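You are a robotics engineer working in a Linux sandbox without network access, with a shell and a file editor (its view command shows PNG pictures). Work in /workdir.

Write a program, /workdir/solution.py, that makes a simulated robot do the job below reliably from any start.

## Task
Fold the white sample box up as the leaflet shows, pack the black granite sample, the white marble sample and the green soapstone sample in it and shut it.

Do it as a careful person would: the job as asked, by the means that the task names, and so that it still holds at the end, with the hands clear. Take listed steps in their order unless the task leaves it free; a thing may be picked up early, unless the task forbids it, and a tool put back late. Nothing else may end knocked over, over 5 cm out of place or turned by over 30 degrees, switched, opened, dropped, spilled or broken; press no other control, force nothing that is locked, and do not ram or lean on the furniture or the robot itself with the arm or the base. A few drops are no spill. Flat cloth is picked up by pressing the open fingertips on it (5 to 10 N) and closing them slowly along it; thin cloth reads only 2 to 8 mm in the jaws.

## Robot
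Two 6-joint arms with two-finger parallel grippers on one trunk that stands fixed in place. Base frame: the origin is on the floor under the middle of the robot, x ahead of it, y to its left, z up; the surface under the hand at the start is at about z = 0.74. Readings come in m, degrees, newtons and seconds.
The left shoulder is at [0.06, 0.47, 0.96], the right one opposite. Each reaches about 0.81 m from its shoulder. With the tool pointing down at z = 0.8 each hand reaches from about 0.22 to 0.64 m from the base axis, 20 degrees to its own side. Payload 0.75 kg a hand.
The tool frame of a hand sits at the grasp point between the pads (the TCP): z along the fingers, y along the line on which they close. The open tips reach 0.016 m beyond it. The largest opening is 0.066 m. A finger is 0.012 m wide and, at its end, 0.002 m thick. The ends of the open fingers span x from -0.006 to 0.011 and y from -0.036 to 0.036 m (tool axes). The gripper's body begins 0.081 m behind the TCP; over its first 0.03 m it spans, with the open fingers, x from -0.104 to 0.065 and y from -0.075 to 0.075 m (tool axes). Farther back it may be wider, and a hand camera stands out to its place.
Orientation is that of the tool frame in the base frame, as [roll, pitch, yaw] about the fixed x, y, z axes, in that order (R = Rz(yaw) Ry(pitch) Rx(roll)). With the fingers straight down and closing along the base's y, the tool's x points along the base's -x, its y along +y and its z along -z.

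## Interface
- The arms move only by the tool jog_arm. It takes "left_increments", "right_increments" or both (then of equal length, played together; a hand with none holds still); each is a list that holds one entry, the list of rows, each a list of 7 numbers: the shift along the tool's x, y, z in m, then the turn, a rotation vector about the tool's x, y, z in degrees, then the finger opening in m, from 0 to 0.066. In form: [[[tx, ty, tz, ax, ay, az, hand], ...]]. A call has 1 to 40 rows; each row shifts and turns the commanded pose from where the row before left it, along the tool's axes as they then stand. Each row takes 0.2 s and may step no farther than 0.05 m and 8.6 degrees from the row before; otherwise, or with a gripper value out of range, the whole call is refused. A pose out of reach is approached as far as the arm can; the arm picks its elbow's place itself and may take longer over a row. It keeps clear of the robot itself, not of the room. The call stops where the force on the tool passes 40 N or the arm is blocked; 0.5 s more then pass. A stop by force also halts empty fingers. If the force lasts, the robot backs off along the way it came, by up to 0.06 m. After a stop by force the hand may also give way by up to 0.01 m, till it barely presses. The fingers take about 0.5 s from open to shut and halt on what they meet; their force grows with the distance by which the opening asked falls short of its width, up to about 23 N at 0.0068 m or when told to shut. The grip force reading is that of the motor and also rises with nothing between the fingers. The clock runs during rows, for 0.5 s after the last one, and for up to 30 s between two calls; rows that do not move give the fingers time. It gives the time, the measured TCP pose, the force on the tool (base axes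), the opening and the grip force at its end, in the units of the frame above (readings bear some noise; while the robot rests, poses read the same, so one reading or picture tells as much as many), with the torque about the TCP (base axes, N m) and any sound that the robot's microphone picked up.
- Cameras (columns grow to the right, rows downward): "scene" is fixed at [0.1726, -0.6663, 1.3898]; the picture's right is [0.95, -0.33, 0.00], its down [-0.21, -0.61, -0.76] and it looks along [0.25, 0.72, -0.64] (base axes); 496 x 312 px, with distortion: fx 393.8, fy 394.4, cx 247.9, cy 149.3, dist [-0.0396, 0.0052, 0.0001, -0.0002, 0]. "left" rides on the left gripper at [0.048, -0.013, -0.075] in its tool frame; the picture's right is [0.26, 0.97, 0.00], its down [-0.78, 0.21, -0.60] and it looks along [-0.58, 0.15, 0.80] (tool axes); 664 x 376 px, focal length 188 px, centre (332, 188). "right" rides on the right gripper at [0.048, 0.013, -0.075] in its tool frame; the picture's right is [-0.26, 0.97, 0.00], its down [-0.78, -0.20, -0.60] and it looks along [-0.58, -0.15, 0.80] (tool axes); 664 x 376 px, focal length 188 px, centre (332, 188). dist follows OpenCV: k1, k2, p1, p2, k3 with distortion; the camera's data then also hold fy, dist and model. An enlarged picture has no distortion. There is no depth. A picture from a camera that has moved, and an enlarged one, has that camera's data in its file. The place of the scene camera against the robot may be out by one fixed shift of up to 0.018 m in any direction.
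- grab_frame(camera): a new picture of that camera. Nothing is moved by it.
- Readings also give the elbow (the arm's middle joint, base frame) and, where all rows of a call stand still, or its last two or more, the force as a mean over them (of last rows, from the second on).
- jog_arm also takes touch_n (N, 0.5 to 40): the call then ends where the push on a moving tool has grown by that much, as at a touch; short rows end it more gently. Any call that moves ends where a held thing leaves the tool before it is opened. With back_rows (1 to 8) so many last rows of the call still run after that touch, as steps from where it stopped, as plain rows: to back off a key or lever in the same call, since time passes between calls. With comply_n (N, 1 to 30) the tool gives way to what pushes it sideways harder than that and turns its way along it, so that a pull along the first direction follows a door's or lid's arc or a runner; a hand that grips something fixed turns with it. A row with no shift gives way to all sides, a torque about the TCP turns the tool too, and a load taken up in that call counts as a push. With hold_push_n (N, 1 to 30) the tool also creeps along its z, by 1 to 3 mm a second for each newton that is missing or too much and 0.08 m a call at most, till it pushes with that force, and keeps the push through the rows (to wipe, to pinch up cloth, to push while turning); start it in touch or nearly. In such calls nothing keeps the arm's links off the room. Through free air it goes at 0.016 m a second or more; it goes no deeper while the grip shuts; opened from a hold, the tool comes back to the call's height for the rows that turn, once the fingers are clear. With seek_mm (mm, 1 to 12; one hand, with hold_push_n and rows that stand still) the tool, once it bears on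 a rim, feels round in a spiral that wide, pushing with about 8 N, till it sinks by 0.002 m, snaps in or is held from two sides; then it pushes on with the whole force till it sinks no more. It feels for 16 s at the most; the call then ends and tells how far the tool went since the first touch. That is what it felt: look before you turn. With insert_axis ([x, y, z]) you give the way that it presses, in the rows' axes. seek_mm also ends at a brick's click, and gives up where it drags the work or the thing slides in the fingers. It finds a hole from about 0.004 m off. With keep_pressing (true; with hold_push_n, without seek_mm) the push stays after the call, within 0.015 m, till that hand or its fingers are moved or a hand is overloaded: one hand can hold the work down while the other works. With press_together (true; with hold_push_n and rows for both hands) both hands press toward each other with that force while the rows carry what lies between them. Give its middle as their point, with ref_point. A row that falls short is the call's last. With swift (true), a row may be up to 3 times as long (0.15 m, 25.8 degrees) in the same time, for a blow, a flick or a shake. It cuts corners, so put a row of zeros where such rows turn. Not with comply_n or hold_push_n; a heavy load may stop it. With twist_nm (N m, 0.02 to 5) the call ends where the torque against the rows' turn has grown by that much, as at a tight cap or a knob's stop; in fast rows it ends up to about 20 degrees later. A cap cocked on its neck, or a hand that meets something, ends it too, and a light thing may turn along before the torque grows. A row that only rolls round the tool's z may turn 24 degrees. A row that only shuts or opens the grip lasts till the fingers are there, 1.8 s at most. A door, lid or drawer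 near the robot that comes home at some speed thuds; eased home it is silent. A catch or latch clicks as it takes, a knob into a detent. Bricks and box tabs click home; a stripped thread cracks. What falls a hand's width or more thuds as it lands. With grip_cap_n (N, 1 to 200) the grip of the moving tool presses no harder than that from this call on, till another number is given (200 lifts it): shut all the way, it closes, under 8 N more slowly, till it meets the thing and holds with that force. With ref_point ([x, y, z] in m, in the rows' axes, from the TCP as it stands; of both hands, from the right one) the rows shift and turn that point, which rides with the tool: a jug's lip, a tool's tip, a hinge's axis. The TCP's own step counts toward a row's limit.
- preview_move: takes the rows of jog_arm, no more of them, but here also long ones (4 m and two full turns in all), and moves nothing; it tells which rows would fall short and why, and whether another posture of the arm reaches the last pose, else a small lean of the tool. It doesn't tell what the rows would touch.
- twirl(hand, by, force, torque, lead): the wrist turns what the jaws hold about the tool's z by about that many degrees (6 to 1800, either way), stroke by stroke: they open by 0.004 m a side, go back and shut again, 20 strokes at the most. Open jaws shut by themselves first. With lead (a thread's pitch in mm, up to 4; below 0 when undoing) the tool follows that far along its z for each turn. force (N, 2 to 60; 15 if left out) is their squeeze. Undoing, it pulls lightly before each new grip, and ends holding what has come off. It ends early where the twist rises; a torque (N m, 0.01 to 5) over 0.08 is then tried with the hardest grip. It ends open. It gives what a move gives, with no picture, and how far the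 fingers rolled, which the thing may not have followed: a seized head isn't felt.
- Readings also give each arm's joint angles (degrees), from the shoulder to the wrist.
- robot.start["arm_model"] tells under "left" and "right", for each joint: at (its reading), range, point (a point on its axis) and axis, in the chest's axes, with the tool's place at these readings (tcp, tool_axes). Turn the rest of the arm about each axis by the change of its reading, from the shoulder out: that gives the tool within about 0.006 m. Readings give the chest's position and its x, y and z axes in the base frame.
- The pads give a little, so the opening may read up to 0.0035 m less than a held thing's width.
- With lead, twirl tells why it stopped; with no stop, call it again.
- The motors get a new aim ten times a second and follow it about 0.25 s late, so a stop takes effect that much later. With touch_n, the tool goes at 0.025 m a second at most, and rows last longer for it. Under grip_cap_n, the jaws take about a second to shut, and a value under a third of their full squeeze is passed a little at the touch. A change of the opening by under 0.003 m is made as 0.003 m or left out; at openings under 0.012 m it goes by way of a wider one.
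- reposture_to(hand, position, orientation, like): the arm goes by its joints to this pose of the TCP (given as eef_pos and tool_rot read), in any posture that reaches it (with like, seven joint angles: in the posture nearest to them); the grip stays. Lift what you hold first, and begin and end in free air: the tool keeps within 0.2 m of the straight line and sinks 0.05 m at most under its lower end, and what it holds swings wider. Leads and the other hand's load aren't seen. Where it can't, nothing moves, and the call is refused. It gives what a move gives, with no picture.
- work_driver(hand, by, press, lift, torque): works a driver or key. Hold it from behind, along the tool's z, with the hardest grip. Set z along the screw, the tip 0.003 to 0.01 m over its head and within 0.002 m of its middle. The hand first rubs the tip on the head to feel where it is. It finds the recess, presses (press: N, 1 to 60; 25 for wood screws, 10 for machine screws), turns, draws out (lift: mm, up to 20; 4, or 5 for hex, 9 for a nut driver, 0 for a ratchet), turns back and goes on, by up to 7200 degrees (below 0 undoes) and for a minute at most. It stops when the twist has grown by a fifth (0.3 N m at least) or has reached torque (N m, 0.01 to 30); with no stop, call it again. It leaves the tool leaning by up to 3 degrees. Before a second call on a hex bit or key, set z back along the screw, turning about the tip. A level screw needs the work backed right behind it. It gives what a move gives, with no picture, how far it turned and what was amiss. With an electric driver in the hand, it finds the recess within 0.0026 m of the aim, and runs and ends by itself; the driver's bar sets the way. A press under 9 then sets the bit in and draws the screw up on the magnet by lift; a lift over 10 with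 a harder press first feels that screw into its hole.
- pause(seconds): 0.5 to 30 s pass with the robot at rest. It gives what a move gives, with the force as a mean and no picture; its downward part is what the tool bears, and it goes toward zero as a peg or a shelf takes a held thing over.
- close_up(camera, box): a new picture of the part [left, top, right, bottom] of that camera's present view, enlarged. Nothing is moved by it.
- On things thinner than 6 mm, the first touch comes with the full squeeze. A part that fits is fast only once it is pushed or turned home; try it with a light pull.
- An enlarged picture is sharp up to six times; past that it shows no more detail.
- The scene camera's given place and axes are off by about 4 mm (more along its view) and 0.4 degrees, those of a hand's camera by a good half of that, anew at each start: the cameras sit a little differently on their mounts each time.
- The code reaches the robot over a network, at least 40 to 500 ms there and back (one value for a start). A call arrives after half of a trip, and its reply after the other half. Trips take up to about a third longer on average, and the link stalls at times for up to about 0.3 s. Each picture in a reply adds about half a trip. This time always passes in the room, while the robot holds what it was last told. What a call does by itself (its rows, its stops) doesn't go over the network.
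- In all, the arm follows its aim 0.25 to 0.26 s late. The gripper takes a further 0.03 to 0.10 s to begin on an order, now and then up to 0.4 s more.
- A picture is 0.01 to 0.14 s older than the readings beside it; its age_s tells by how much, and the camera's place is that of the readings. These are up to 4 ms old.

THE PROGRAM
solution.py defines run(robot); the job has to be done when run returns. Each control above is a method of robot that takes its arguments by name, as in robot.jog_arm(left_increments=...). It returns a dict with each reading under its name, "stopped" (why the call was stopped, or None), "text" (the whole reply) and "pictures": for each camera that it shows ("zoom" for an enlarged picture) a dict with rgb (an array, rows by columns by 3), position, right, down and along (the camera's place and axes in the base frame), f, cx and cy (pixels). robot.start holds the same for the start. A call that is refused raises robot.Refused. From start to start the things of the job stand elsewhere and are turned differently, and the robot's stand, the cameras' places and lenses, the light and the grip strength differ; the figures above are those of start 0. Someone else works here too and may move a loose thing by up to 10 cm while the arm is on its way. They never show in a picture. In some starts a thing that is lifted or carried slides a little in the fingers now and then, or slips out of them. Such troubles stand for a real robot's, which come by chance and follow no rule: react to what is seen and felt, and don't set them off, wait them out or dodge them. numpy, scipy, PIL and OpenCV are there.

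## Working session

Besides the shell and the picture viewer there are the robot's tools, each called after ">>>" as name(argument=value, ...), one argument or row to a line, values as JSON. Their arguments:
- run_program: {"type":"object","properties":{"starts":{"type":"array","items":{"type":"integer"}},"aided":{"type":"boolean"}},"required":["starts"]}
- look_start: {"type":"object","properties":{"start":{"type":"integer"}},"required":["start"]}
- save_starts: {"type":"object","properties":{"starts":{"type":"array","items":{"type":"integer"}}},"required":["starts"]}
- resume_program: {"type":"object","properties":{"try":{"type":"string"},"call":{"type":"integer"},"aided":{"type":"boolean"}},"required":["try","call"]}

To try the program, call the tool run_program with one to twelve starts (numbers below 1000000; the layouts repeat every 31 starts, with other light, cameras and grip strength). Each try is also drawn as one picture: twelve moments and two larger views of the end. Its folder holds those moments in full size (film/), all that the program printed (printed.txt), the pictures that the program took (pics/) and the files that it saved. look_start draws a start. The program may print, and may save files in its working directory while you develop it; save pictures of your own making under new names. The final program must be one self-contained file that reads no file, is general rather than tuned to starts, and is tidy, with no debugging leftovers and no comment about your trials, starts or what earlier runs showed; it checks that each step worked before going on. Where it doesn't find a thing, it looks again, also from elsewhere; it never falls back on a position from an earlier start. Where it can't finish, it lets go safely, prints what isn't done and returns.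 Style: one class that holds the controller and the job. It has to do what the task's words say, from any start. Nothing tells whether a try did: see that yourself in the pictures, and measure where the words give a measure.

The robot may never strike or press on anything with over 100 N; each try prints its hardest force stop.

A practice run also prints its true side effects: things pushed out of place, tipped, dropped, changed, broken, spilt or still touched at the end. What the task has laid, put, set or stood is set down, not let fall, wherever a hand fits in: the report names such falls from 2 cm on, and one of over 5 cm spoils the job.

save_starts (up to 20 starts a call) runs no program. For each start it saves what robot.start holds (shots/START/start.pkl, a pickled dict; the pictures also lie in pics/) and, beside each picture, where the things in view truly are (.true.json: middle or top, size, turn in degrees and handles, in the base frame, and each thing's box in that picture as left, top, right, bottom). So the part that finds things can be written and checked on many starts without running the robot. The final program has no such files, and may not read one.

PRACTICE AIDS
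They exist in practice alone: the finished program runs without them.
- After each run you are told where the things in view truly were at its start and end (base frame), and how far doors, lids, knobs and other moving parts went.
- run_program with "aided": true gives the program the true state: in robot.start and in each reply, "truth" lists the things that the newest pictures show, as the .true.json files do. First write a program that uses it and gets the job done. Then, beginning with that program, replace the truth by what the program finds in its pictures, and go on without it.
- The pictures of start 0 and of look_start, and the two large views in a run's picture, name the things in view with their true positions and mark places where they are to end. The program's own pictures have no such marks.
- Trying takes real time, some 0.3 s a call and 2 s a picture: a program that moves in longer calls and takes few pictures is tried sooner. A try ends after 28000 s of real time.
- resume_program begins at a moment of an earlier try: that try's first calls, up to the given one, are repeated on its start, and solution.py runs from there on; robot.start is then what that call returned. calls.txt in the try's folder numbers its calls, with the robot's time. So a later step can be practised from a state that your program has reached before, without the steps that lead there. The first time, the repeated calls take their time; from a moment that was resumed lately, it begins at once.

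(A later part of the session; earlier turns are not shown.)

```bash
cd /workdir; cat src/60_job.py; cat src/30_plan.py
```

```text
    # ---------------------------------------------------------------- the job

    def work(self, *tasks):
        """Takes steps toward the first task that is not done, until all are.

        A task is what it is for, a test that is given the number of steps taken toward it, and the step, likewise.
        Repeated steps are made in other ways, and in the end with the empty box at another place.
        """
        taken = collections.Counter()
        while todo := [task for task in tasks if not task[1](taken[task[0]])]:
            what, _, step = todo[0]
            if taken[what] == MOST_TRIES:
                raise Trouble(f"failed to {what}")
            log("==", what, taken[what])
            self.cramped, self.whim = self.cramped if taken[what] else [], 2 * MM * min(taken[what], 2)
            if taken[what] == 3 and not self.packed:
                self.cramped.append(self.state[BOX_AT:BOX_AT + 3].copy())
            try:
                step(taken[what])
            except Upset as upset:
                log("UPSET", upset)
                self.recover()
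            taken[what] += 1

    def folding(self, name, least, step, gauge=None):
        """The task of folding a panel until it rests beyond an angle; a little less will do after repeated tries."""
        return (f"fold the {name}", lambda tries: self.fold(gauge or name) > least - 2 * max(tries - 1, 0),
                lambda _: step(name))

    def free_hands(self):
        """Sets down or lets go of whatever the hands hold, and takes them clear of the box and of each other."""
        (holder, hold), self.holding = self.holding or (None, None), None
        if holder:
            with contextlib.suppress(Trouble):
                self.move(holder, [hold] * 2, push=-0.7 * HOLD_DOWN * EZ)
        first, second = sorted(HANDS, key=lambda h: h == holder)
        for hand in (first, second, first):
            with contextlib.suppress(Trouble):
                if self.holds_stone(hand):
                    self.move(hand, raised(self.tool(hand), 6 * MM - self.tip_height(hand)), 0.005, touch_n=10)
            with contextlib.suppress(Trouble):
                self.set_gap(hand, min(OPEN, self.opening(hand) + 0.012 * self.grips(hand)), grip_cap_n=200)
                if self.tip_height(hand) < 0.085:
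                    self.move(hand, self.way_up(hand, self.tool(hand), 0.1 - self.tip_height(hand)), 0.012)
        for hand in HANDS:
            own, others = self.arm_points(hand), self.others(hand)
            aside = frame(origin=0.05 * unit((own.mean(0) - others.mean(0)) * (1, 1, 0))) @ self.tool(hand)
            close = np.linalg.norm(own[:, None] - others, axis=-1).min() < 0.06
            if close and self.room(hand, aside[None], self.gap[hand], self.card_points())[0] > 0:
                with contextlib.suppress(Trouble):
                    self.move(hand, aside, 0.015)

    def recover(self):
        """After a stroke went wrong: frees the hands and sees how things stand."""
        for _ in range(3):
            self.free_hands()
            for name, pose in self.stones.items():
                self.stones[name] = flat_frame(*pose[:2, 3], np.arctan2(pose[1, 0], pose[0, 0]),
                                               min(pose[2, 3], TABLE + 0.012))
            hand = min(HANDS, key=lambda h: np.linalg.norm(self.tool(h)[:2, 3] - self.box()[:2, 3]))
            with contextlib.suppress(Upset):
                return self.survey(hand)
        raise Trouble("the hands keep being stopped")

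    def raise_panel(self, name):
        """Bends a panel's edge off the table, unless it is so already, and folds the panel."""
        if self.edge_height(name) < 6 * MM:
            self.pinch(name)
        if self.edge_height(name) > 5 * MM:
            self.hook(name)

    def raising_strokes(self, name):
        """The strokes that it takes to fold a flat panel."""
        bent = dict(top=3, inner=7) if name == "inner" else {name: 12}
        return [self.supposing(bent, self.lift_stroke, name), self.pinch_stroke(name)]

    def preparing(self, strokes):
        """The task of sliding the box to where the strokes that a function gives are easy."""
        ended = []
        return "place the box", lambda tries: ended or tries > 1, lambda _: ended.append(self.station(strokes()))

    def raise_sides(self):
        """Step 2 of the leaflet, the easier side first."""
        def ease(name):
            worth = min(self.prospects(stroke, np.eye(4)[None])[0] for stroke in self.raising_strokes(name))
            return worth + self.crease(name)[0, 3]

        first, second = sorted(SIDES, key=ease, reverse=True)
        self.work(self.folding(first, 77, self.raise_panel))
        self.work(self.preparing(lambda: self.raising_strokes(second)), self.folding(second, 77, self.raise_panel))

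    def fold_ears(self):
        """Step 3: the four ears."""
        self.work(self.preparing(lambda: [self.ear_stroke(name) for name in FRONT_EARS + BACK_EARS]),
                  *(self.folding(name, 68, self.poke) for name in FRONT_EARS + BACK_EARS))

    def lock_front(self):
        """Steps 4 to 6: the front wall goes up, its inner wall over the ears, and the tabs into their slots."""
        def tucked(_):
            return self.clicks > 0 or self.fold("front") > 80 and self.fold("top") + self.fold("inner") > 165

        def click(tries):
            if tries and not self.clicks:
                self.reseat()
            self.press_tabs((0, 0, 60, -60, 0)[tries])

        self.work(self.folding("inner", 36, self.raise_panel, "front"),
                  ("tuck the inner wall down", tucked, lambda _: self.tuck()),
                  ("click the tabs home", lambda tries: tries > 0 and self.clicks >= 2 - (tries > 2), click))

    def crease_lid(self):
        """Folds the back ears, the wings and the flap so far in that they clear the walls when the lid comes over."""
        self.work(*(self.folding(name, 88, self.poke) for name in BACK_EARS))
        self.work(self.preparing(lambda: sum(map(self.raising_strokes, WINGS + ("flap",)), [])),
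                  *(self.folding(name, 88, self.raise_panel) for name in WINGS),
                  self.folding("flap", 40, self.raise_panel))

    def pack_stones(self):
        """Packs the samples in the order in which the task names them."""
        def closing_strokes():
            berths = zip(("green", "black", "white"), sorted(BERTHS, key=lambda berth: self.spot(berth, 0, 0)[0]))
            return [self.supposing(dict(back=17), self.lid_stroke), self.flap_stroke(),
                    self.cap_stroke(OTHER[self.lid_hand()]), *(self.grip_stroke(*pair) for pair in berths)]

        for name in STONES:
            if name not in self.stones:
                self.find_stone(name)
        self.work(self.preparing(closing_strokes),
                  *((f"pack the {STONES[name]}", lambda _, name=name: name in self.packed,
                     lambda _, name=name: self.pack(name)) for name in STONES))

    def shut_lid(self):
        """Steps 7 to 9: the back wall goes up and the lid over, with its wings and its flap inside."""
        self.work(("lift the lid", lambda _: self.fold("back") > 9, lambda _: self.lift_lid()),
                  ("shut the lid", lambda _: self.fold("back") > 80 and self.fold("back") + self.fold("lid") > 173,
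                   lambda _: self.shut()))

    def stages(self):
        return [("find the things", self.find_everything), ("raise the sides", self.raise_sides),
                ("fold the ears in", self.fold_ears), ("lock the front wall", self.lock_front),
                ("fold the wings and the flap", self.crease_lid), ("pack the samples", self.pack_stones),
                ("shut the lid", self.shut_lid)]

    def run(self):
        """Does the stages in their order, says what came of it and takes the hands away."""
        stages = self.stages()
        try:
            while stages:
                stages[0][1]()
                del stages[0]
        except (Trouble, self.robot.Refused) as trouble:
            print(f"Not done: {', '.join(what for what, _ in stages)} ({trouble}).")
            self.free_hands()
        else:
            print("The box is folded, packed and shut.")
        for hand in HANDS:
            with contextlib.suppress(Trouble):
                self.park(hand)
    # ---------------------------------------------------------------- room for the hands

    @staticmethod
    def hand_corners(gap):
        """Points on the outline of a hand, in its tool frame."""
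        blocks = [corner for block in HAND_BLOCKS for corner in itertools.product(
            *(np.linspace(low, high, 2 + (high - low) // 60) for low, high in zip(*block)))]
        fingers = [(4.5 + sx * width, sy * (gap / 2 / MM + y), 16 - back) for back, width, thick in FINGER
                   for sx in (1, -1) for sy in (1, -1) for y in (0, thick)]
        return np.array(blocks + fingers) * MM

    @staticmethod
    def hand_distance(points, gap, spare=0.0):
        """How far points given in the tool frame lie outside the hand; the last stretch of the fingers is spared."""
        x, y, z = (points[..., k] / np.float32(MM) for k in range(3))
        back, aside = 16 - z, np.abs(y) - gap / 2 / MM
        distance = np.maximum.reduce([spare / MM - back, back - 92, -aside, aside - 25,
                                      (aside - 2 - 0.42 * back) * 0.92,
                                      np.abs(x - 4.5) - 30, (np.abs(x - 4.5) - 5 - 0.36 * back) * 0.94])
        for low, high in HAND_BLOCKS:
            np.minimum(distance, np.maximum.reduce([low[0] - x, x - high[0], low[1] - y, y - high[1],
                                                    low[2] - z, z - high[2]]), out=distance)
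        return distance * MM

    def arm_points(self, hand, pose=None, gap=None):
        """Points on a hand and its forearm, as it stands or in a pose."""
        q = self.joints[hand] if pose is None else self.readings_for(hand, pose)[0]
        pose, points, _ = self.true_chain(hand, q)
        corners = self.hand_corners(self.gap[hand] if gap is None else gap)
        ring = np.vstack([np.eye(3), -np.eye(3)]) * 0.03
        forearm = [points[3] + share * (points[2] - points[3]) + ring for share in (0, 0.15, 0.3, 0.5, 0.75)]
        return np.vstack([carry(pose, corners)] + forearm)

    def card_points(self, folds=None, without=()):
        """Points on the stones and on the panels that stand off the table."""
        poses = self.panel_poses(folds)
        points = np.vstack([carry(poses[name], self.skin[name]) for name in NAMES if name not in without]
                           + [carry(pose, self.skin["stone"]) for name, pose in self.stones.items()
                              if name not in without])
        return points[points[:, 2] > TABLE + 6 * MM]

    @staticmethod
    def model_skin():
        """For each panel, points in its middle plane: close together on its outline, sparse inside."""
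        skin = {"stone": np.mgrid[-1:1:8j, -1:1:6j, 1:1:1j].reshape(3, -1).T * STONE / 2}
        for name, (_, _, _, outline, _) in PANELS.items():
            corners = np.array(outline)
            rim = [np.linspace(a, b, int(np.linalg.norm(b - a) / 8) + 1, endpoint=False)
                   for a, b in zip(corners, np.roll(corners, -1, 0))]
            low, high = corners.min(0), corners.max(0)
            grid = np.mgrid[low[0] + 11:high[0] - 5:15, low[1] + 11:high[1] - 5:15].reshape(2, -1).T
            flat = np.vstack(rim + [grid[Job.outside_by(name, grid * MM) < 0]])
            skin[name] = np.c_[flat * MM, np.full(len(flat), CARD / 2)]
        return skin

    def leaflet_distance(self, points):
        """How far points keep from the leaflet and from the space behind it."""
        if self.leaflet is None:
            return np.ones(points.shape[:-1])
        local = carry(np.linalg.inv(self.leaflet), points)
        return np.maximum.reduce([local[..., 2], np.abs(local[..., 0]) - 0.21, local[..., 1] - 0.3])

    def table_room(self, poses):
        """How far the body of a hand in these poses keeps from the table."""
        return (poses[..., 2, :3] @ self.hull.T).min(-1) + poses[..., 2, 3] - TABLE - 8 * MM

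    def open_room(self, poses):
        """How far a hand in these poses keeps from the table, the walls, the robot's body and the leaflet."""
        corners = self.hull @ np.swapaxes(poses[..., :3, :3], -1, -2) + poses[..., None, :3, 3]
        body = np.maximum(corners[..., 0] - BODY_FRONT, corners[..., 2] - BODY_TOP)
        room = np.minimum.reduce([body, TABLE_END - np.abs(corners[..., 1]), self.leaflet_distance(corners) - 12 * MM])
        return np.minimum(room.min(-1), self.table_room(poses))

    def narrow(self, room, poses, gap, points, margin, spare=0.0):
        """Lowers the room of each pose to the hand's distance from some points, less a margin."""
        alive = np.flatnonzero(room > -10 * MM)
        if len(points) and len(alive):
            low, high = poses[alive, :3, 3].min(0) - 0.24, poses[alive, :3, 3].max(0) + 0.24
            points = points[((points > low) & (points < high)).all(1)].astype("f4")
            for part in np.array_split(alive, 1 + len(alive) * len(points) // 200000):
                local = (points - poses[part, None, :3, 3].astype("f4")) @ poses[part, :3, :3].astype("f4")
                room[part] = np.minimum(room[part], self.hand_distance(local, gap, spare).min(1, initial=1) - margin)

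    def room(self, hand, poses, gap, near=(), far=(), spare=0.0, reach=True):
        """The clearance of a hand in each of many poses, less the margin that each kind of obstacle calls for.

        near are points of things that the hand works among, far are points of things to stay well clear of.
        """
        room = self.open_room(poses)
        if reach:
            room = np.minimum(room, 0.2 * (self.readings_for(hand, poses)[1] - 2 * DEG))
        self.narrow(room, poses, gap, near, 2.5 * MM, spare)
        self.narrow(room, poses, gap, far, 15 * MM)
        return room

    @staticmethod
    def attitudes(most=60, pitch=10, rolls=12):
        """Tool orientations that lean up to so many degrees from straight down."""
        leans = [(a, b, 0) for a in range(-most, most + 1, pitch) for b in range(-most, most + 1, pitch)
                 if np.hypot(a, b) <= most + 1]
        spins = Rotation.from_rotvec(np.outer(np.arange(rolls) * 2 * np.pi / rolls, EZ)).as_matrix()
        axes = Rotation.from_rotvec(np.array(leans) * DEG).as_matrix()[:, None] @ spins @ np.diag([-1.0, 1, -1])
        return axes.reshape(-1, 3, 3)

    @staticmethod
    def poses_at(point, axes, local=TIP):
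        """Tool poses with these axes that have the tool's point local at a point of the room."""
        origin = point - (axes @ local[..., None])[..., 0]
        poses = np.zeros(origin.shape[:-1] + (4, 4))
        poses[..., :3, :3], poses[..., :3, 3], poses[..., 3, 3] = axes, origin, 1
        return poses

    def spot(self, x, y, z):
        """A point of the box's frame, given in mm, in the room."""
        return carry(self.box(), np.array([x, y, z]) * MM)

    def others(self, hand):
        """Points on the other arm."""
        return self.arm_points(OTHER[hand])

    def joint_path(self, hand, start, end, pace):
        """Joint readings, one per row, straight in the joints; the last rows are short."""
        shift = np.linalg.norm(self.chain(hand, start)[0][:3, 3] - self.chain(hand, end)[0][:3, 3])
        count = int(np.ceil(max(shift / pace, np.abs(end - start).max() / (7 * DEG), 1e-3)))
        return [start + (end - start) * share / count for share in np.r_[1:count, count - 0.4, count - 0.1, count]]

    def route(self, hand, pose, gaps):
        """The joint readings by which a hand goes to a pose: straight out from among things, across, and straight in.

        gaps are its openings on the way out and on the way in. Also returns the poses on the way across.
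        """
        near, far = self.card_points(), self.others(hand)

        def clearance(poses, widths):
            room = np.min([self.room(hand, poses, width, near, far, reach=False) for width in widths], 0)
            return np.minimum(room, poses[:, 2, 3] + poses[:, 2, :3] @ TIP - TABLE - CARD)

        def outlets(start, width):
            found = []
            for size, up in [(0, 1)] + list(itertools.product((0.03, 0.06, 0.1, 0.16), (1, 0.5, 0))):
                away = size * unit(up * EZ - (1 - up) * start[:3, 2])
                leg = np.array([frame(origin=share * away) @ start
                                for share in np.linspace(0, 1, 2 + int(size / 0.012))])
                q, slack = self.readings_for(hand, leg)
                if slack.min() > 0 and np.abs(np.diff(q, axis=0)).max() < 40 * DEG or size == 0:
                    room = clearance(leg, [width])
                    pinched = max(0, min(room[0], 10 * MM) - room.min() - 1 * MM)
                    found.append((size + 0.01 * (1 - up) + 30 * pinched, q[-1]))
            return found

        def crossing(length, *stops):
            path = [q for a, b in zip(stops, stops[1:]) for q in self.joint_path(hand, a, b, 0.02)]
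            poses = np.array([self.true_chain(hand, q)[0] for q in [stops[0]] + path])
            room = clearance(poses, set(gaps)).min()
            return Route(length + 15 * max(0, 0.02 - room), length, room, stops, poses)

        best, ends = None, itertools.product(outlets(self.tool(hand), gaps[0]), outlets(pose, gaps[1]))
        for (out, first), (back, second) in sorted(ends, key=lambda pair: pair[0][0] + pair[1][0]):
            if best is None or out + back < best.cost:
                best = min(filter(None, (best, crossing(out + back, first, second))), key=lambda route: route.cost)
        if best.room < 0:
            (first, second), worst = best.stops, best.poses[clearance(best.poses, set(gaps)).argmin()]
            shifts = [size * unit(way) for size in (0.05, 0.1)
                      for way in itertools.product((-1, 0, 1), (-1, 0, 1), (0, 1))]
            vias, slack = self.readings_for(hand, np.array([frame(origin=shift) @ worst for shift in shifts]))
            best = min([best] + [crossing(best.length + 0.05, first, via, second) for via in vias[slack > 0]],
                       key=lambda route: route.cost)
        return [self.goal[hand], *best.stops, self.readings_for(hand, pose)[0]], best.poses

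    def travel(self, hand, pose, gap=None, insist=True):
        """Takes the hand to a pose through free air. insist lets it send the other hand away if that bars the way."""
        if self.readings_for(hand, pose)[1] < 0:
            raise Upset(f"the {hand} hand cannot reach where it is needed")
        gaps = self.gap[hand], self.gap[hand] if gap is None else gap
        stops, across = self.route(hand, pose, gaps)
        room = np.ones(len(across))
        self.narrow(room, across, max(gaps), self.others(hand), 6 * MM)
        if insist and room.min() < 0 and not self.holds_stone(OTHER[hand]):
            log("   barred", room.min())
            self.park(OTHER[hand])
            stops, _ = self.route(hand, pose, gaps)
        before, points = self.joints[hand], []
        for leg, (a, b) in enumerate(zip(stops, stops[1:])):
            if np.abs(b - (before if leg == 0 else a)).max() > 1e-4 or leg == 1:
                path = self.joint_path(hand, a, b, 0.04 if 0 < leg < len(stops) - 2 else 0.02)
                points += [(q, np.zeros(6), gaps[leg > 0]) for q in path]
        try:
            self.play({hand: self.rows_for(hand, points)})
        except Upset:
            passed = np.argmin([np.abs(point[0] - self.joints[hand]).sum() for point in points])
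            self.play({hand: self.rows_for(hand, points[max(passed - 3, 0):passed + 1][::-1])})
            raise
        self.learn_friction(hand, before)
```

```bash
cd /workdir; sed -n '425,723p' runs/066_start179/calls.txt | cut -c1-100 | awk '{printf "%s:%s:%s%s ", $1,int($2),substr($4,1,1),(NF>4?"*"$5$6$7:"")} END{print ""}' | fold -w 200; ls runs/066_start179/pics | grep png | awk -F_ '$1>420' | tr '\n' ' '
```

```text
425:1144:j 426:1145:j 427:1147:j 428:1151:j 429:1152:g 430:1158:j 431:1159:g 432:1160:j 433:1163:j 434:1165:j 435:1167:j 436:1168:j 437:1171:j 438:1174:j 439:1174:g 440:1182:j 441:1182:g 442:1184:j 44
3:1186:j 444:1188:j 445:1191:j 446:1192:j 447:1194:j 448:1199:j 449:1199:g 450:1207:j 451:1208:g 452:1209:j 453:1212:j 454:1214:j 455:1216:j 456:1217:j 457:1219:j 458:1223:j 459:1223:g 460:1230:j 461:
1230:g 462:1232:j 463:1235:j 464:1237:j 465:1239:j 466:1240:j 467:1242:j 468:1246:j 469:1246:g 470:1254:j 471:1254:g 472:1256:j 473:1258:j 474:1260:j 475:1262:j 476:1263:j 477:1265:j 478:1270:j 479:12
70:g 480:1272:j 481:1273:j 482:1274:j 483:1276:j 484:1276:g 485:1283:j 486:1283:g 487:1285:j 488:1288:j 489:1290:j 490:1291:j 491:1293:j 492:1295:j 493:1299:j 494:1299:g 495:1307:j 496:1307:g 497:1309
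:j 498:1311:j 499:1313:j 500:1315:j 501:1317:j 502:1319:j 503:1323:j 504:1323:g 505:1332:j 506:1332:g 507:1334:j 508:1337:j 509:1339:j 510:1341:j 511:1342:j 512:1344:j 513:1347:j 514:1348:g 515:1354:j
 516:1355:g 517:1356:j 518:1359:j 519:1361:j 520:1363:j 521:1364:j 522:1366:j 523:1371:j 524:1371:g 525:1380:j 526:1380:g 527:1382:j 528:1384:j 529:1386:j 530:1388:j 531:1390:j 532:1392:j 533:1395:j 5
34:1396:g 535:1403:j 536:1404:g 537:1405:j 538:1408:j 539:1410:j 540:1412:j 541:1413:j 542:1415:j 543:1419:j 544:1419:g 545:1427:j 546:1427:g 547:1429:j 548:1431:j 549:1433:j 550:1435:j 551:1437:j 552
:1439:j 553:1443:j 554:1443:g 555:1450:j 556:1451:g 557:1452:j 558:1455:j 559:1457:j 560:1459:j 561:1460:j 562:1463:j 563:1466:j 564:1467:g 565:1474:j 566:1474:g 567:1476:j 568:1478:j 569:1481:j 570:1
483:j 571:1484:j 572:1486:j 573:1490:j 574:1491:g 575:1492:j 576:1494:j 577:1495:j 578:1497:j 579:1497:g 580:1505:j 581:1506:g 582:1508:j 583:1510:j 584:1512:j 585:1514:j 586:1516:j 587:1518:j 588:152
2:j 589:1522:g 590:1529:j 591:1529:g 592:1531:j 593:1534:j 594:1535:j 595:1538:j 596:1539:j 597:1541:j 598:1545:j 599:1546:g 600:1553:j 601:1553:g 602:1555:j 603:1558:j 604:1559:j 605:1562:j 606:1563:
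j 607:1566:j 608:1569:j 609:1570:g 610:1577:j 611:1577:g 612:1579:j 613:1582:j 614:1583:j 615:1586:j 616:1587:j 617:1589:j 618:1593:j 619:1593:g 620:1600:j 621:1601:g 622:1602:j 623:1605:j 624:1606:j 
625:1608:j 626:1610:j 627:1611:j 628:1614:j 629:1615:j 630:1616:j 631:1620:j 632:1621:g 633:1628:j 634:1628:g 635:1630:j 636:1632:j 637:1634:j 638:1636:j 639:1638:j 640:1640:j 641:1645:j 642:1645:g 64
3:1652:j 644:1653:g 645:1654:j 646:1657:j 647:1659:j 648:1661:j 649:1662:j 650:1664:j 651:1668:j 652:1669:g 653:1677:j 654:1677:g 655:1679:j 656:1681:j 657:1683:j 658:1685:j 659:1687:j 660:1689:j 661:
1693:j 662:1693:g 663:1701:j 664:1701:g 665:1703:j 666:1705:j 667:1707:j 668:1709:j 669:1710:j 670:1713:j 671:1716:j 672:1717:g 673:1725:j 674:1725:g 675:1727:j 676:1729:j 677:1731:j 678:1733:j 679:17
35:j 680:1736:j 681:1739:j 682:1740:j 683:1741:j 684:1745:j 685:1746:g 686:1753:j 687:1754:g 688:1756:j 689:1758:j 690:1760:j 691:1762:j 692:1764:j 693:1766:j 694:1769:j 695:1770:g 696:1777:j 697:1777
:g 698:1779:j 699:1781:j 700:1783:j 701:1785:j 702:1787:j 703:1789:j 704:1792:j 705:1793:g 706:1800:j 707:1801:g 708:1802:j 709:1805:j 710:1807:j 711:1809:j 712:1811:j 713:1812:j 714:1814:j 715:1816:j
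 716:1817:j 717:1821:j 718:1821:g 719:1823:j 720:1824:j 721:1825:j 722:1828:j 723:1829:j 
425_left.png 432_left.png 438_left.png 445_right.png 447_right.png 449_right.png 451_right.png 454_right.png 464_left.png 467_right.png 469_right.png 471_right.png 473_right.png 475_left.png 484_left.png 486_left.png 494_left.png 496_left.png 504_left.png 506_left.png 515_left.png 517_left.png 525_left.png 527_left.png 535_left.png 540_left.png 543_left.png 551_left.png 553_left.png 561_left.png 563_left.png 571_left.png 574_left.png 582_left.png 584_left.png 592_left.png 594_left.png 602_left.png 605_left.png 613_left.png 615_left.png 623_left.png 625_left.png 633_left.png 638_left.png 641_left.png 649_left.png 651_left.png 659_left.png 661_left.png 669_left.png 671_left.png 680_left.png 682_left.png 693_left.png 695_left.png 703_left.png 705_left.png 713_left.png 716_left.png 724_left.png 726_left.png 734_left.png 736_left.png 747_left.png 749_left.png 758_left.png 760_left.png 768_left.png 770_left.png 781_left.png 
```

```bash
cd /workdir; cat src/35_look.py; sed -n 1,260p src/40_fold.py
```

```text
    # ---------------------------------------------------------------- looking

    def viewpoint(self, hand, targets, faces, obstacles, unlike):
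        """A pose in which a hand's camera sees most of some points, past its own fingers and the other arm.

        faces tell for each point from where it is best seen, and by their length how much it counts.
        """
        weights = np.linalg.norm(faces, axis=1) / np.linalg.norm(faces, axis=1).sum()
        steps = np.arange(-0.12, 0.121, 0.06)
        floor = max(TABLE, obstacles[:, 2].max(initial=0) - 0.06)
        eyes = np.array(list(itertools.product(steps, steps, (0.19, 0.24, 0.3))))
        eyes += np.r_[(weights @ targets)[:2], floor]
        sights, blockers = targets - eyes[:, None], self.others(hand) - eyes[:, None]
        distance, along = np.linalg.norm(sights, axis=-1), unit(sights) @ blockers.transpose(0, 2, 1)
        aside = np.sum(blockers ** 2, -1)[:, None] - along ** 2
        blocked = (along > 0) & (along < distance[..., None]) & (aside < 0.02 ** 2)
        facing = np.interp(-np.sum(unit(sights) * unit(faces), -1), (-0.5, -0.1, 0.1, 0.45), (0.8, 0.2, 0.2, 1))
        worth = weights * ~blocked.any(2) * np.minimum(1, np.sqrt(0.22 / distance)) * facing
        axes, mount, blind = self.attitudes(45, 15), self.mount(hand), self.blind[hand]
        poses = self.poses_at(eyes[:, None], axes, mount[:3, 3])
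        q, slack = self.readings_for(hand, poses)
        at_eye, at_axes = np.nonzero(slack > 6 * DEG)
        local = sights[at_eye].astype("f4") @ (axes @ mount[:3, :3]).astype("f4")[at_axes]
        focal, centre = 0.53 * blind.shape[0], np.array(blind.shape[::-1]) / 2
        pixels = local[..., :2] / np.maximum(local[..., 2:], 5 * MM) * focal + centre
        clear = sample((~blind).view("u1"), pixels, cv2.BORDER_CONSTANT)
        poses, q = poses[at_eye, at_axes], q[at_eye, at_axes]
        merit = np.sum(worth[at_eye] * clear, 1)
        merit -= 0.02 * np.abs(q - self.goal[hand]).sum(1) + 0.1 * (1 + poses[:, 2, 2])
        for pose in unlike:
            merit -= 0.3 * (np.linalg.norm(poses[:, :3, 3] - pose[:3, 3], axis=1) < 0.1)
            merit -= 0.3 * (poses[:, :3, 0] @ pose[:3, 0] > 0.6)
        for part in np.array_split(np.argsort(-merit), 1 + len(merit) // 400):
            free = self.room(hand, poses[part], OPEN, (), np.vstack([obstacles, self.others(hand)])) > 8 * MM
            if free.any():
                return poses[part[free.argmax()]]
        raise Trouble(f"the {hand} hand has no room to look from")

    def look_over(self, hand, targets, faces, obstacles, seen_from):
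        """Takes a picture of some points from a place other than those in seen_from, and adds the place to these."""
        other = OTHER[hand]
        busy = self.holding is not None and self.holding[0] == other or self.holds_stone(other)
        if not busy and np.linalg.norm(self.tool(other)[:2, 3] - targets[:, :2].mean(0)) < 0.2:
            self.park(other)
        seen_from.append(self.viewpoint(hand, targets, faces, obstacles, seen_from))
        self.travel(hand, seen_from[-1], OPEN)
        return self.take(hand)

    def confirm(self, view, guess=None, widest=28, least=0):
        """Corrects the estimate by a picture, provided that the picture shows the box as it is thought to be.

        Returns None if it does not, and otherwise the panels that are not quite where they were looked for.
        """
        state, cov = self.state.copy(), self.cov.copy()
        shows, fitting = self.observe(view, guess, widest)
        if np.count_nonzero(shows & fitting) < max(least, 0.6 * np.count_nonzero(shows) - 6):
            self.state, self.cov = state, cov
            return None
        self.take_contents_along()
        shown, fitted = (np.bincount(self.edges[0][which], minlength=len(NAMES)) for which in (shows, shows & fitting))
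        return [name for k, name in enumerate(NAMES) if name in self.loose() and fitted[k] < 0.5 * shown[k] - 4]

    def locked(self):
        """The panels that the tabs hold fast, with their angles."""
        return LOCKED if self.clicks >= 2 else {}

    def loose(self):
        """The panels that have been bent and are not locked, with their angles."""
        return {name: self.fold(name) for name in NAMES if abs(self.fold(name)) > 4 and name not in self.locked()}

    def fit_box(self, view, outcomes, places=None, strict=True):
        """Searches a picture for the box and refines what is found. Tells whether the result fits the picture.

        A strict fit has to explain every panel, and may not turn one by much that no stroke has worked on.
        """
        state, cov = self.state.copy(), self.cov.copy()
        untouched = {name: angle for name, angle in self.loose().items() if name not in outcomes[0]}
        for last in (False, True):
            place, folds = self.search_box(view, outcomes, places)
            log("   found", place / (MM, MM, DEG), {n: round(a) for n, a in folds.items()})
            for name, angle in folds.items():
                self.expect(name, angle, 3)
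            shift = place - self.state[BOX_AT:BOX_AT + 3]
            if places is not None:
                self.doubt_box(np.linalg.norm(shift[:2]), shift[2])
            guess = self.state.copy()
            guess[BOX_AT:BOX_AT + 3] = place
            amiss = self.confirm(view, guess, 12, least=50)
            log("   amiss", amiss)
            surprising = strict and any(abs(self.fold(name) - angle) > 20 for name, angle in untouched.items())
            if amiss == [] and not surprising or amiss and last and not strict:
                return True
            self.state, self.cov = state.copy(), cov.copy()
            suspects = {*(amiss or NAMES), *("back" for name in amiss or () if PANELS[name][0] == "lid")}
            loose = {name: angle for name, angle in self.loose().items() if name in suspects - {"top", "inner"}}
            outcomes = [{**loose, **folds} for folds in outcomes]
        return False

    def survey(self, hand, *outcomes, moved=False, seen_from=None):
        """Looks at the box from above and brings its place and its folds up to date.

        outcomes give the folds that a stroke has changed, with the angles that it may have left them at.
        """
        outcomes = [{name: folds[name] for name in folds if name not in self.locked()} for folds in outcomes] or [{}]
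        seen_from = [] if seen_from is None else seen_from
        for name in self.loose():
            self.cov[(FOLD_AT + NAMES.index(name),) * 2] += (1.5 * DEG) ** 2
        for name, angle in {**outcomes[0], **self.locked()}.items():
            self.expect(name, angle, 10 if name in outcomes[0] else 0.3)
        self.doubt_box(3 * MM, 1 * DEG)
        for attempt in range(6):
            poses = self.panel_poses()
            parts = [carry(poses[name], np.c_[PANELS[name][3], np.zeros(len(PANELS[name][3]))] * MM) for name in NAMES]
            faces = [poses[name][:3, 2] * (1 + 12 * (name in outcomes[0]) / (len(outcomes[0]) or 1)) / len(part)
                     for name, part in zip(NAMES, parts) for _ in part]
            obstacles = np.vstack([self.card_points(folds) for folds in outcomes])
            view = self.look_over(hand, np.vstack(parts), np.array(faces), obstacles, seen_from)
            around = np.array(list(itertools.product(range(-2, 3), repeat=3))) * (0.05, 0.05, 15 * DEG)
            if not moved and self.fit_box(view, outcomes, strict=attempt == 0):
                return
            if self.fit_box(view, outcomes, self.state[BOX_AT:BOX_AT + 3] + around, strict=attempt == 0):
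                return
            if attempt:
                self.let_go()
            if attempt % 2 and not self.holds_stone(OTHER[hand]):
                hand = OTHER[hand]
        raise Trouble("the box cannot be made out")

    @contextlib.contextmanager
    def stroke_by(self, hand, *outcomes):
        """Frames a stroke: whether it runs to its end or is stopped, a look then tells which outcome it had."""
        outcomes, before = list(outcomes), {name: self.fold(name) for name in outcomes[0]}
        try:
            yield outcomes
        except Upset:
            log("UPSET in stroke")
            self.free_hands()
            outcomes.append(before)
        self.survey(hand, *outcomes)

    def spot_stone(self, view, name, reach=None):
        """Brings a stone's pose up to date from a picture. Tells whether the picture shows it.

        With a reach, it is sought only so far from where it is thought to be.
        """
        last = self.stones.get(name)
        pose = self.search_stone(view, name, *(() if reach is None else (last[:3, 3], reach)))
        if pose is not None:
            reversed_ends = last is not None and pose[:3, 0] @ last[:3, 0] <= 0
            self.stones[name] = pose @ frame(turn(EZ * np.pi * reversed_ends))
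        return pose is not None

    def find_stone(self, name):
        """Looks for a stone, first about where it was last seen and then all over the table."""
        known, seen_from = name in self.stones, []
        spots = [(0.42, 0.35), (0.42, -0.3), (0.42, 0.05), (0.55, 0.42), (0.32, 0.45), (0.52, -0.4), (0.32, -0.4)]
        spots = sorted(spots, key=lambda spot: spot[1] > -0.1) if name == "green" else spots
        self.let_go()
        for x, y in ([self.stones[name][:2, 3]] * 3 if known else []) + spots:
            patch = np.array(list(itertools.product(*[np.linspace(-0.1, 0.1, 5)] * 2, [0.0]))) + (x, y, TABLE)
            view = self.look_over("left" if y > 0.05 else "right", patch, 0 * patch + EZ, self.card_points(), seen_from)
            self.confirm(view)
            if self.spot_stone(view, name) or known and self.spot_stone(view, name, 0.06):
                return
        raise Trouble(f"the {STONES[name]} is nowhere to be seen")

    def find_everything(self):
        """Finds the blank, the leaflet and the stones, and learns where the hands and their cameras truly are."""
        for hand in HANDS:
            self.adjust(self.prepare(hand, self.robot.start["pictures"][hand]), self.finger_points,
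                        self.measure_fingers, (14, 8, 4, 3))
        places = np.array(list(itertools.product(np.arange(0.28, 0.55, 0.06), np.arange(-0.14, 0.3, 0.06),
                                                 np.arange(0, 360, 20) * DEG)))
        for lookouts in (dict(right=(0.3, -0.08), left=(0.32, 0.3)), dict(right=(0.36, -0.25), left=(0.34, 0.12)),
                         dict(left=(0.36, 0.4), right=(0.38, 0.05))):
            for hand, (x, y) in lookouts.items():
                self.travel(hand, frame(turn(EY * 12 * DEG) @ DOWN, (x, y, 1.03)), OPEN)
            views = [self.take(hand) for hand in sorted(HANDS, key=lambda h: abs(lookouts[h][1] - 0.05))]
            for k, (spread, value) in enumerate(zip((0.3, 0.3, 5), (0.4, 0.05, np.pi))):
                self.doubt(BOX_AT + k, spread, value)
            for k, value in enumerate(self.search_box(views[0], places=places)[0]):
                self.doubt(BOX_AT + k, (0.05, 0.05, 0.2)[k], value)
            if self.confirm(views[0], widest=40, least=100) is not None:
                self.confirm(views[1], widest=40)
                break
        else:
            raise Trouble("the blank is nowhere to be seen")

        def find_others():
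            self.leaflet = self.search_leaflet(views)
            for name in STONES:
                any(self.spot_stone(view, name)
                    for view in sorted(views, key=lambda v: (v["hand"] == "left") == (name == "green")))

        find_others()
        for hand in HANDS:
            seen_from = []
            for _ in range(2):
                self.survey(hand, seen_from=seen_from)
        find_others()
        for name in STONES:
            with contextlib.suppress(Trouble):
                if name not in self.stones:
                    self.find_stone(name)
        self.first_x = self.state[BOX_AT]

    # ---------------------------------------------------------------- strokes: one hand folds, the other holds
    #
    # A stroke is a dict. ways: many ways to make it, each a row of tool poses. cost: how awkward each way is.
    # gaps, folds, pushes: the opening, the card's folds and the force along it. touched: the panels it works on.
    # holds: points of the box at which the other hand may hold it down. hands: the hands that may make it.
    # held: over so many poses the other hand is at the box already. fixed: so many poses do not move with the box.

    def crease(self, name, folds=None):
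        """A frame in a panel, on its crease: x toward the free edge, z off the inner face."""
        _, pivot, axis = PANELS[name][:3]
        axis = np.r_[axis, 0.0]
        return self.panel_poses(folds)[name] @ frame(np.c_[np.cross(EZ, axis), -axis, EZ],
                                                     np.r_[np.array(pivot) * MM, CARD / 2])

    def reach(self, hand, ways):
        """The room that the arm's joints and the fixed things leave for each of many ways."""
        q, room = self.readings_for(hand, ways)
        room = 0.2 * (room.min(-1) - 2 * DEG) - (np.abs(np.diff(q, axis=-2)).max((-2, -1)) > 90 * DEG)
        alive = room > -8 * MM
        room[alive] = np.minimum(room[alive], self.open_room(ways[alive]).min(-1))
        return room

    def among_card(self, room, stroke, far=()):
        """Lowers the room of each of a stroke's ways to what the card, the stones and some far points leave."""
        stations = zip(np.swapaxes(stroke["ways"], 0, 1), stroke["gaps"], stroke["folds"])
        for k, (poses, gap, folds) in enumerate(stations):
            self.narrow(room, poses, gap, self.card_points(folds, stroke["touched"]), 2.5 * MM)
            self.narrow(room, poses, gap, self.card_points(folds), 2.5 * MM, 0.07)
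            self.narrow(room, poses, gap, far if k < stroke.get("held", 0) else (), 15 * MM)
        return room

    def rate(self, hand, stroke):
        """The clearance of each of a stroke's ways for this hand."""
        far = self.others(hand) if stroke.get("held") else ()
        return self.among_card(self.reach(hand, stroke["ways"]), stroke, far)

    def prospects(self, stroke, shifts, also_here=False):
        """How well a stroke could be made after each of many shifts of the blank: from 0 (not at all) to 1."""
        stones, self.stones = self.stones, {name: self.stones[name] for name in self.packed}
        clear = self.among_card(np.minimum(self.table_room(stroke["ways"]).min(1), AMPLE), stroke)
        self.stones = stones
        keep = np.flatnonzero(clear > 0)
        keep = keep[np.argsort(stroke["cost"][keep] - clear[keep])[:400]]
        samples = np.linspace(stroke.get("fixed", 0), len(stroke["gaps"]) - 1, 5).round().astype(int)
        ways = stroke["ways"][keep][:, samples].astype("f4")
        cost, worth = stroke["cost"][keep] - stroke["cost"].min(), np.zeros(len(shifts))
        for hand in stroke.get("hands", HANDS):
            most = clear[keep]
            if "fixed" in stroke or also_here:
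                most = np.minimum(most, self.reach(hand, stroke["ways"][keep, :stroke.get("fixed")]))
            for part in np.array_split(np.arange(len(shifts)), 1 + len(shifts) // 40):
                room = np.minimum(self.reach(hand, shifts[part, None, None].astype("f4") @ ways), most)
                value = (room > 0) * np.clip(0.6 + (room - 0.5 * cost) / (2.5 * AMPLE), 0.3, 1)
                worth[part] = np.maximum(worth[part], value.max(1, initial=0))
        return worth

    def supposing(self, folds, build, *arguments):
        """A stroke as it would be with some folds at other angles."""
        state = self.state.copy()
        self.state[[FOLD_AT + NAMES.index(name) for name in folds]] = np.array(list(folds.values())) * DEG
        stroke, self.state = build(*arguments), state
        return dict(stroke, folds=[{**folds, **own} for own in stroke["folds"]])

    def station(self, strokes, needed=1):
        """Slides the box to where so many of the first of these strokes, and most of the others, are easy.

        Tells whether there is such a place.
        """
        here = self.state[BOX_AT:BOX_AT + 3]
        facing = np.pi * np.round(here[2] / np.pi)
        grid = np.stack(np.meshgrid(np.arange(0.32, 0.49, 0.02), np.arange(-0.05, 0.21, 0.05),
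                                    facing + np.arange(-35, 36, 7) * DEG, indexing="ij"), -1)
        places = np.vstack([grid.reshape(-1, 3), here])
        shifts = np.array([flat_frame(*place) for place in places]) @ np.linalg.inv(self.box())
        poses = self.panel_poses()
        card = np.vstack([carry(poses[name], self.skin[name][::2]) for name in NAMES])
        card = card @ shifts[:, :3, :3].transpose(0, 2, 1) + shifts[:, None, :3, 3]
        grips = [self.prospects(self.clamp_stroke(name), shifts, True) for name in self.handles()]
        carried = np.max(grips + [np.zeros(len(shifts))], 0) > 0.5
        distance = np.linalg.norm((places - here) * (1, 1, 0.25), axis=1)
        merit = np.where(carried, -0.2 - distance, -1.2 - 8 * distance)
        merit[-1] = 0
        merit -= 9 * self.shunned(places)
        merit -= 9 * (self.leaflet_distance(card).min(1) < 15 * MM)
        merit -= 9 * (places[:, 0] < min(self.first_x, 0.38) - 0.01)
        for name in self.stones.keys() - self.packed.keys():
            apart = (np.abs(carry(np.linalg.inv(self.stones[name]), card)[..., :2]) - STONE[:2] / 2).max(2).min(1)
            merit -= 0.5 * np.clip(1 - apart / 0.03, 0, 2)
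        for k, stroke in enumerate(strokes):
            worth = self.prospects(stroke, shifts)
            spread = uniform_filter(worth[:-1].reshape(grid.shape[:-1]), (3, 1, 3), mode="nearest").ravel()
            merit += np.r_[(worth[:-1] + 2 * spread) / 3, worth[-1]] - 5 * (worth == 0) * (k < needed)
            log("   worth here %.2f, best %.2f" % (worth[-1], worth.max()))
        best = merit.argmax()
        log("  station", here / (MM, MM, DEG), places[best] / (MM, MM, DEG), "%.2f %.2f" % (merit[-1], merit[best]))
        if merit[best] < -4:
            return False
        if best < len(places) - 1 and carried[best]:
            self.slide(self.handles()[np.argmax([grip[best] for grip in grips])], places[best])
        elif best < len(places) - 1:
            self.drag(places[best])
        return True

    def shunned(self, places):
        """Whether places of the box lie close to one at which the present task has not gone well."""
        apart = np.abs(places[..., None, :] - np.reshape(self.cramped, (-1, 3)))
        return (apart < (0.025, 0.04, 8 * DEG)).all(-1).any(-1)

    def handles(self):
        """The walls by which the box can be taken."""
        return [name for name in ("sideL", "sideR") if self.fold(name) > 55] + ["front"] * bool(self.fold("front") > 80)

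    def slide(self, name, place):
        """Takes the box by a wall and slides it to a new place."""
        there = flat_frame(*place)

        def build():
            stroke, here = self.clamp_stroke(name), self.box()
            low = np.linalg.inv(here) @ stroke["ways"][:, -1]
            onward = [between(here, there, share) @ low for share in (0.25, 0.5, 0.75, 1)]
            onward = np.stack(onward + [raised(onward[-1], 0.06)], 1)
            return dict(stroke, ways=np.concatenate([stroke["ways"], onward], 1))

        self.let_go()
        hand, poses, stroke = self.set_up(build, settled=True)
        self.park(OTHER[hand])
        self.move(hand, poses[1:3], 0.012, free=True)
        self.move(hand, [poses[2]] * 4, gap=np.linspace(0.7 * stroke["gaps"][0], 0, 4))
        self.move(hand, poses[3:7], 0.012)
        self.set_gap(hand, 0.8 * stroke["gaps"][0])
        self.move(hand, poses[7], 0.015)
        self.state[BOX_AT:BOX_AT + 3] = place
        self.take_contents_along()
        self.doubt_box(4 * MM, 2 * DEG)
        self.survey(hand, {name: max(self.fold(name), 85)}, moved=True)

    def choose(self, stroke):
        """The best hand and way for a stroke, the pose in which the other hand holds the card, and the clearance."""
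        ranked = []
        for hand in stroke.get("hands", HANDS):
            room = self.rate(hand, stroke)
            merit = np.minimum(room, AMPLE) - stroke["cost"] - 0.02 * (room < 0)
            merit -= self.whim * self.dice.random(len(room))
            merit -= 0.3 * MM * np.abs(self.readings_for(hand, stroke["ways"][:, 0])[0][:, 5] - self.goal[hand][5])
            ranked += [(merit[k], room[k], hand, k) for k in np.argsort(-merit)[:20:4]]
        ranked.sort(reverse=True)
        if not stroke.get("holds") or ranked[0][1] < -8 * MM:
            return ranked[0][2], ranked[0][3], None, ranked[0][1]
        axes = self.attitudes(48, 12)
        poses = np.concatenate([self.poses_at(self.spot(*(point + (3,))[:3]), axes) for point in stroke["holds"]])
        under = ("front", "top", "inner") * (len(stroke["holds"][0]) > 2)
        near = thinned(np.vstack([self.card_points(folds, under) for folds in stroke["folds"]]), 5 * MM)
        options, best = {}, None
        for merit, room, hand, k in ranked:
            if best is not None and merit + AMPLE < best[0] + 1.5 * MM:
                break
            holder = OTHER[hand]
            if holder not in options:
                holds = poses if self.holding is None or self.holding[0] != holder else np.r_[[self.holding[1]], poses]
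                cost = 4 * MM * (1 + holds[:, 2, 2]) + self.whim * self.dice.random(len(holds))
                cost += 0.4 * MM * np.abs(self.readings_for(holder, holds)[0][:, 5] - self.goal[holder][5])
                cost[:len(holds) - len(poses)] = -2 * MM
                free = self.room(holder, holds, 0.0, near)
                keep = np.argsort(cost - np.minimum(free, AMPLE))[:max(1, (free > -2 * MM).sum())]
                options[holder] = holds[keep], cost[keep], free[keep]
            holds, cost, free = options[holder]
            swept = np.vstack([self.arm_points(hand, pose, gap)
                               for pose, gap in zip(stroke["ways"][k], stroke["gaps"])])
            swept = thinned(swept, 12 * MM)
            for part in np.array_split(np.arange(len(holds)), 1 + len(holds) // 150):
                clear = np.minimum(free[part], self.room(holder, holds[part], 0.0, (), swept, reach=False))
                total = merit + np.minimum(clear, AMPLE) - cost[part] - 0.02 * (clear < 0)
                if best is None or total.max() > best[0]:
                    best = total.max(), hand, k, holds[part][total.argmax()], min(room, clear[total.argmax()])
                if clear.max() >= min(AMPLE, free[part].min()):
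                    break
        return best[1:]

    def drag(self, place):
        """Draws the flat blank toward a new place, with one hand pressing on its base and one on its lid."""
        self.let_go()
        x, y, yaw = place + np.clip((place - self.state[BOX_AT:BOX_AT + 3]) / 2, -DRAG_LEAD, DRAG_LEAD)
        here, there = self.box(), flat_frame(x, y, yaw)
        axes, near, paths, swept = self.attitudes(48, 12), self.card_points(), {}, ()
        lid_hand = "left" if here[1, 1] > 0 else "right"
        for hand, point in ((OTHER[lid_hand], (0, -25, 3)), (lid_hand, (0, 185, 3))):
            ways = np.stack([between(here, there, share) @ np.linalg.inv(here) @ self.poses_at(self.spot(*point), axes)
                             for share in np.linspace(0, 1, 4)], 1)
            room = np.min([self.room(hand, ways[:, 0], 0.0, near, swept)]
                          + [self.room(hand, ways[:, k], 0.0) for k in (1, 2, 3)], 0)
            q = self.readings_for(hand, ways)[0]
            cost = 4 * MM * (1 + ways[:, 0, 2, 2]) + 0.4 * MM * np.abs(q[:, 0, 5] - self.goal[hand][5])
            k = np.argmax(np.minimum(room, AMPLE) - cost - (np.ptp(q[..., 5], axis=1) > np.pi))
            if room[k] < 0:
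                raise Trouble("the hands cannot reach to slide the blank")
            paths[hand], swept = ways[k], self.arm_points(hand, ways[k, 0], 0.0)
        for hand, path in paths.items():
            self.make_way(hand, raised(path[0], 15 * MM), 0.0)
            self.travel(hand, raised(path[0], 15 * MM), 0.0)
        pushes = {hand: 4 * unit(path[-1, :3, 3] - path[0, :3, 3]) - 14 * EZ for hand, path in paths.items()}
        self.move_both({h: [raised(p[0], 2 * MM), p[0]] for h, p in paths.items()}, 0.005,
                       pushes=dict.fromkeys(HANDS, [0 * EZ, -14 * EZ]))
        length = max(np.linalg.norm(path[-1, :3, 3] - path[0, :3, 3]) for path in paths.values())
        shares = np.linspace(0, 1, 3 + int(length / 0.008))[1:]
        self.move_both({h: [between(here, there, share) @ np.linalg.inv(here) @ p[0] for share in shares]
                        for h, p in paths.items()}, 1.0, pushes=pushes)
        self.move_both({h: [p[-1], raised(p[-1], 0.04)] for h, p in paths.items()}, 0.012)
        self.state[BOX_AT:BOX_AT + 3] = x, y, yaw
        self.doubt_box(30 * MM, 10 * DEG)
        self.survey(OTHER[lid_hand], moved=True)

    def hold_down(self, hand, poses, ramp):
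        """Presses a hand down to hold the card, and eases off what its force exceeds the need."""
        self.move(hand, poses, 0.005, push=np.outer(ramp, -HOLD_DOWN * EZ))
        self.holding, excess = (hand, poses[-1]), np.linalg.norm(self.force(hand)) - HOLD_DOWN
        if excess > 5:
            self.move(hand, poses[-1], push=-(HOLD_DOWN - min(excess - 3, 10)) * EZ)

    def let_go(self):
        """Lifts the hand that holds the card down."""
        if self.holding is not None:
            (hand, pose), self.holding = self.holding, None
            if self.grips(hand):
                self.move(hand, [raised(pose, 3 * MM)] * 2)
                self.set_gap(hand, 0.05)
            self.move(hand, [pose, self.way_up(hand, pose, 0.06)], 0.015)

    def way_up(self, hand, pose, height):
        """A pose so much higher than another: right above it, or aside if the other arm is in the way."""
        shifts = np.array([EZ] + [EZ + 0.7 * turn(EZ * angle * DEG) @ EX for angle in range(0, 360, 45)]) * height
        legs = np.array([frame(origin=share * shift) @ pose for shift in shifts for share in (0.4, 0.7, 1)])
        apart = self.room(hand, legs, self.gap[hand], (), self.others(hand), reach=False).reshape(-1, 3).min(1)
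        free = self.room(hand, legs, self.gap[hand], self.card_points()).reshape(-1, 3).min(1)
        merit = np.minimum(apart, 15 * MM) - 2 * MM * (shifts[:, :2] != 0).any(1) - (free < min(free[0], 2 * MM))
        return legs[3 * merit.argmax() + 2]

    def park(self, hand):
        """Takes a hand out of the way, to its own side."""
        if self.holding is not None and self.holding[0] == hand:
            self.let_go()
        self.travel(hand, frame(DOWN, (0.33, -0.33 * MIRROR[hand], 0.97)), insist=False)

    def make_way(self, hand, pose, gap):
        """Parks the other hand if it is where this one has to go."""
        poses = np.reshape([pose, raised(pose, 0.06)], (-1, 4, 4))
        if self.room(hand, poses, gap, (), self.others(hand), reach=False).min() < 0:
            self.park(OTHER[hand])

    def set_up(self, build, settled=False, stone=None):
        """Places both hands for a stroke and looks from there. Returns the hand, its poses and the stroke.

        settled forbids to move the box for it; stone is one that the look has to show where it is thought to be.
        """
        doubts = 0
        if not settled and self.shunned(self.state[BOX_AT:BOX_AT + 3]) and "held" not in build():
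            self.station([build()])
        for _ in range(8):
            stroke = build()
            hand, k, hold, room = self.choose(stroke)
```

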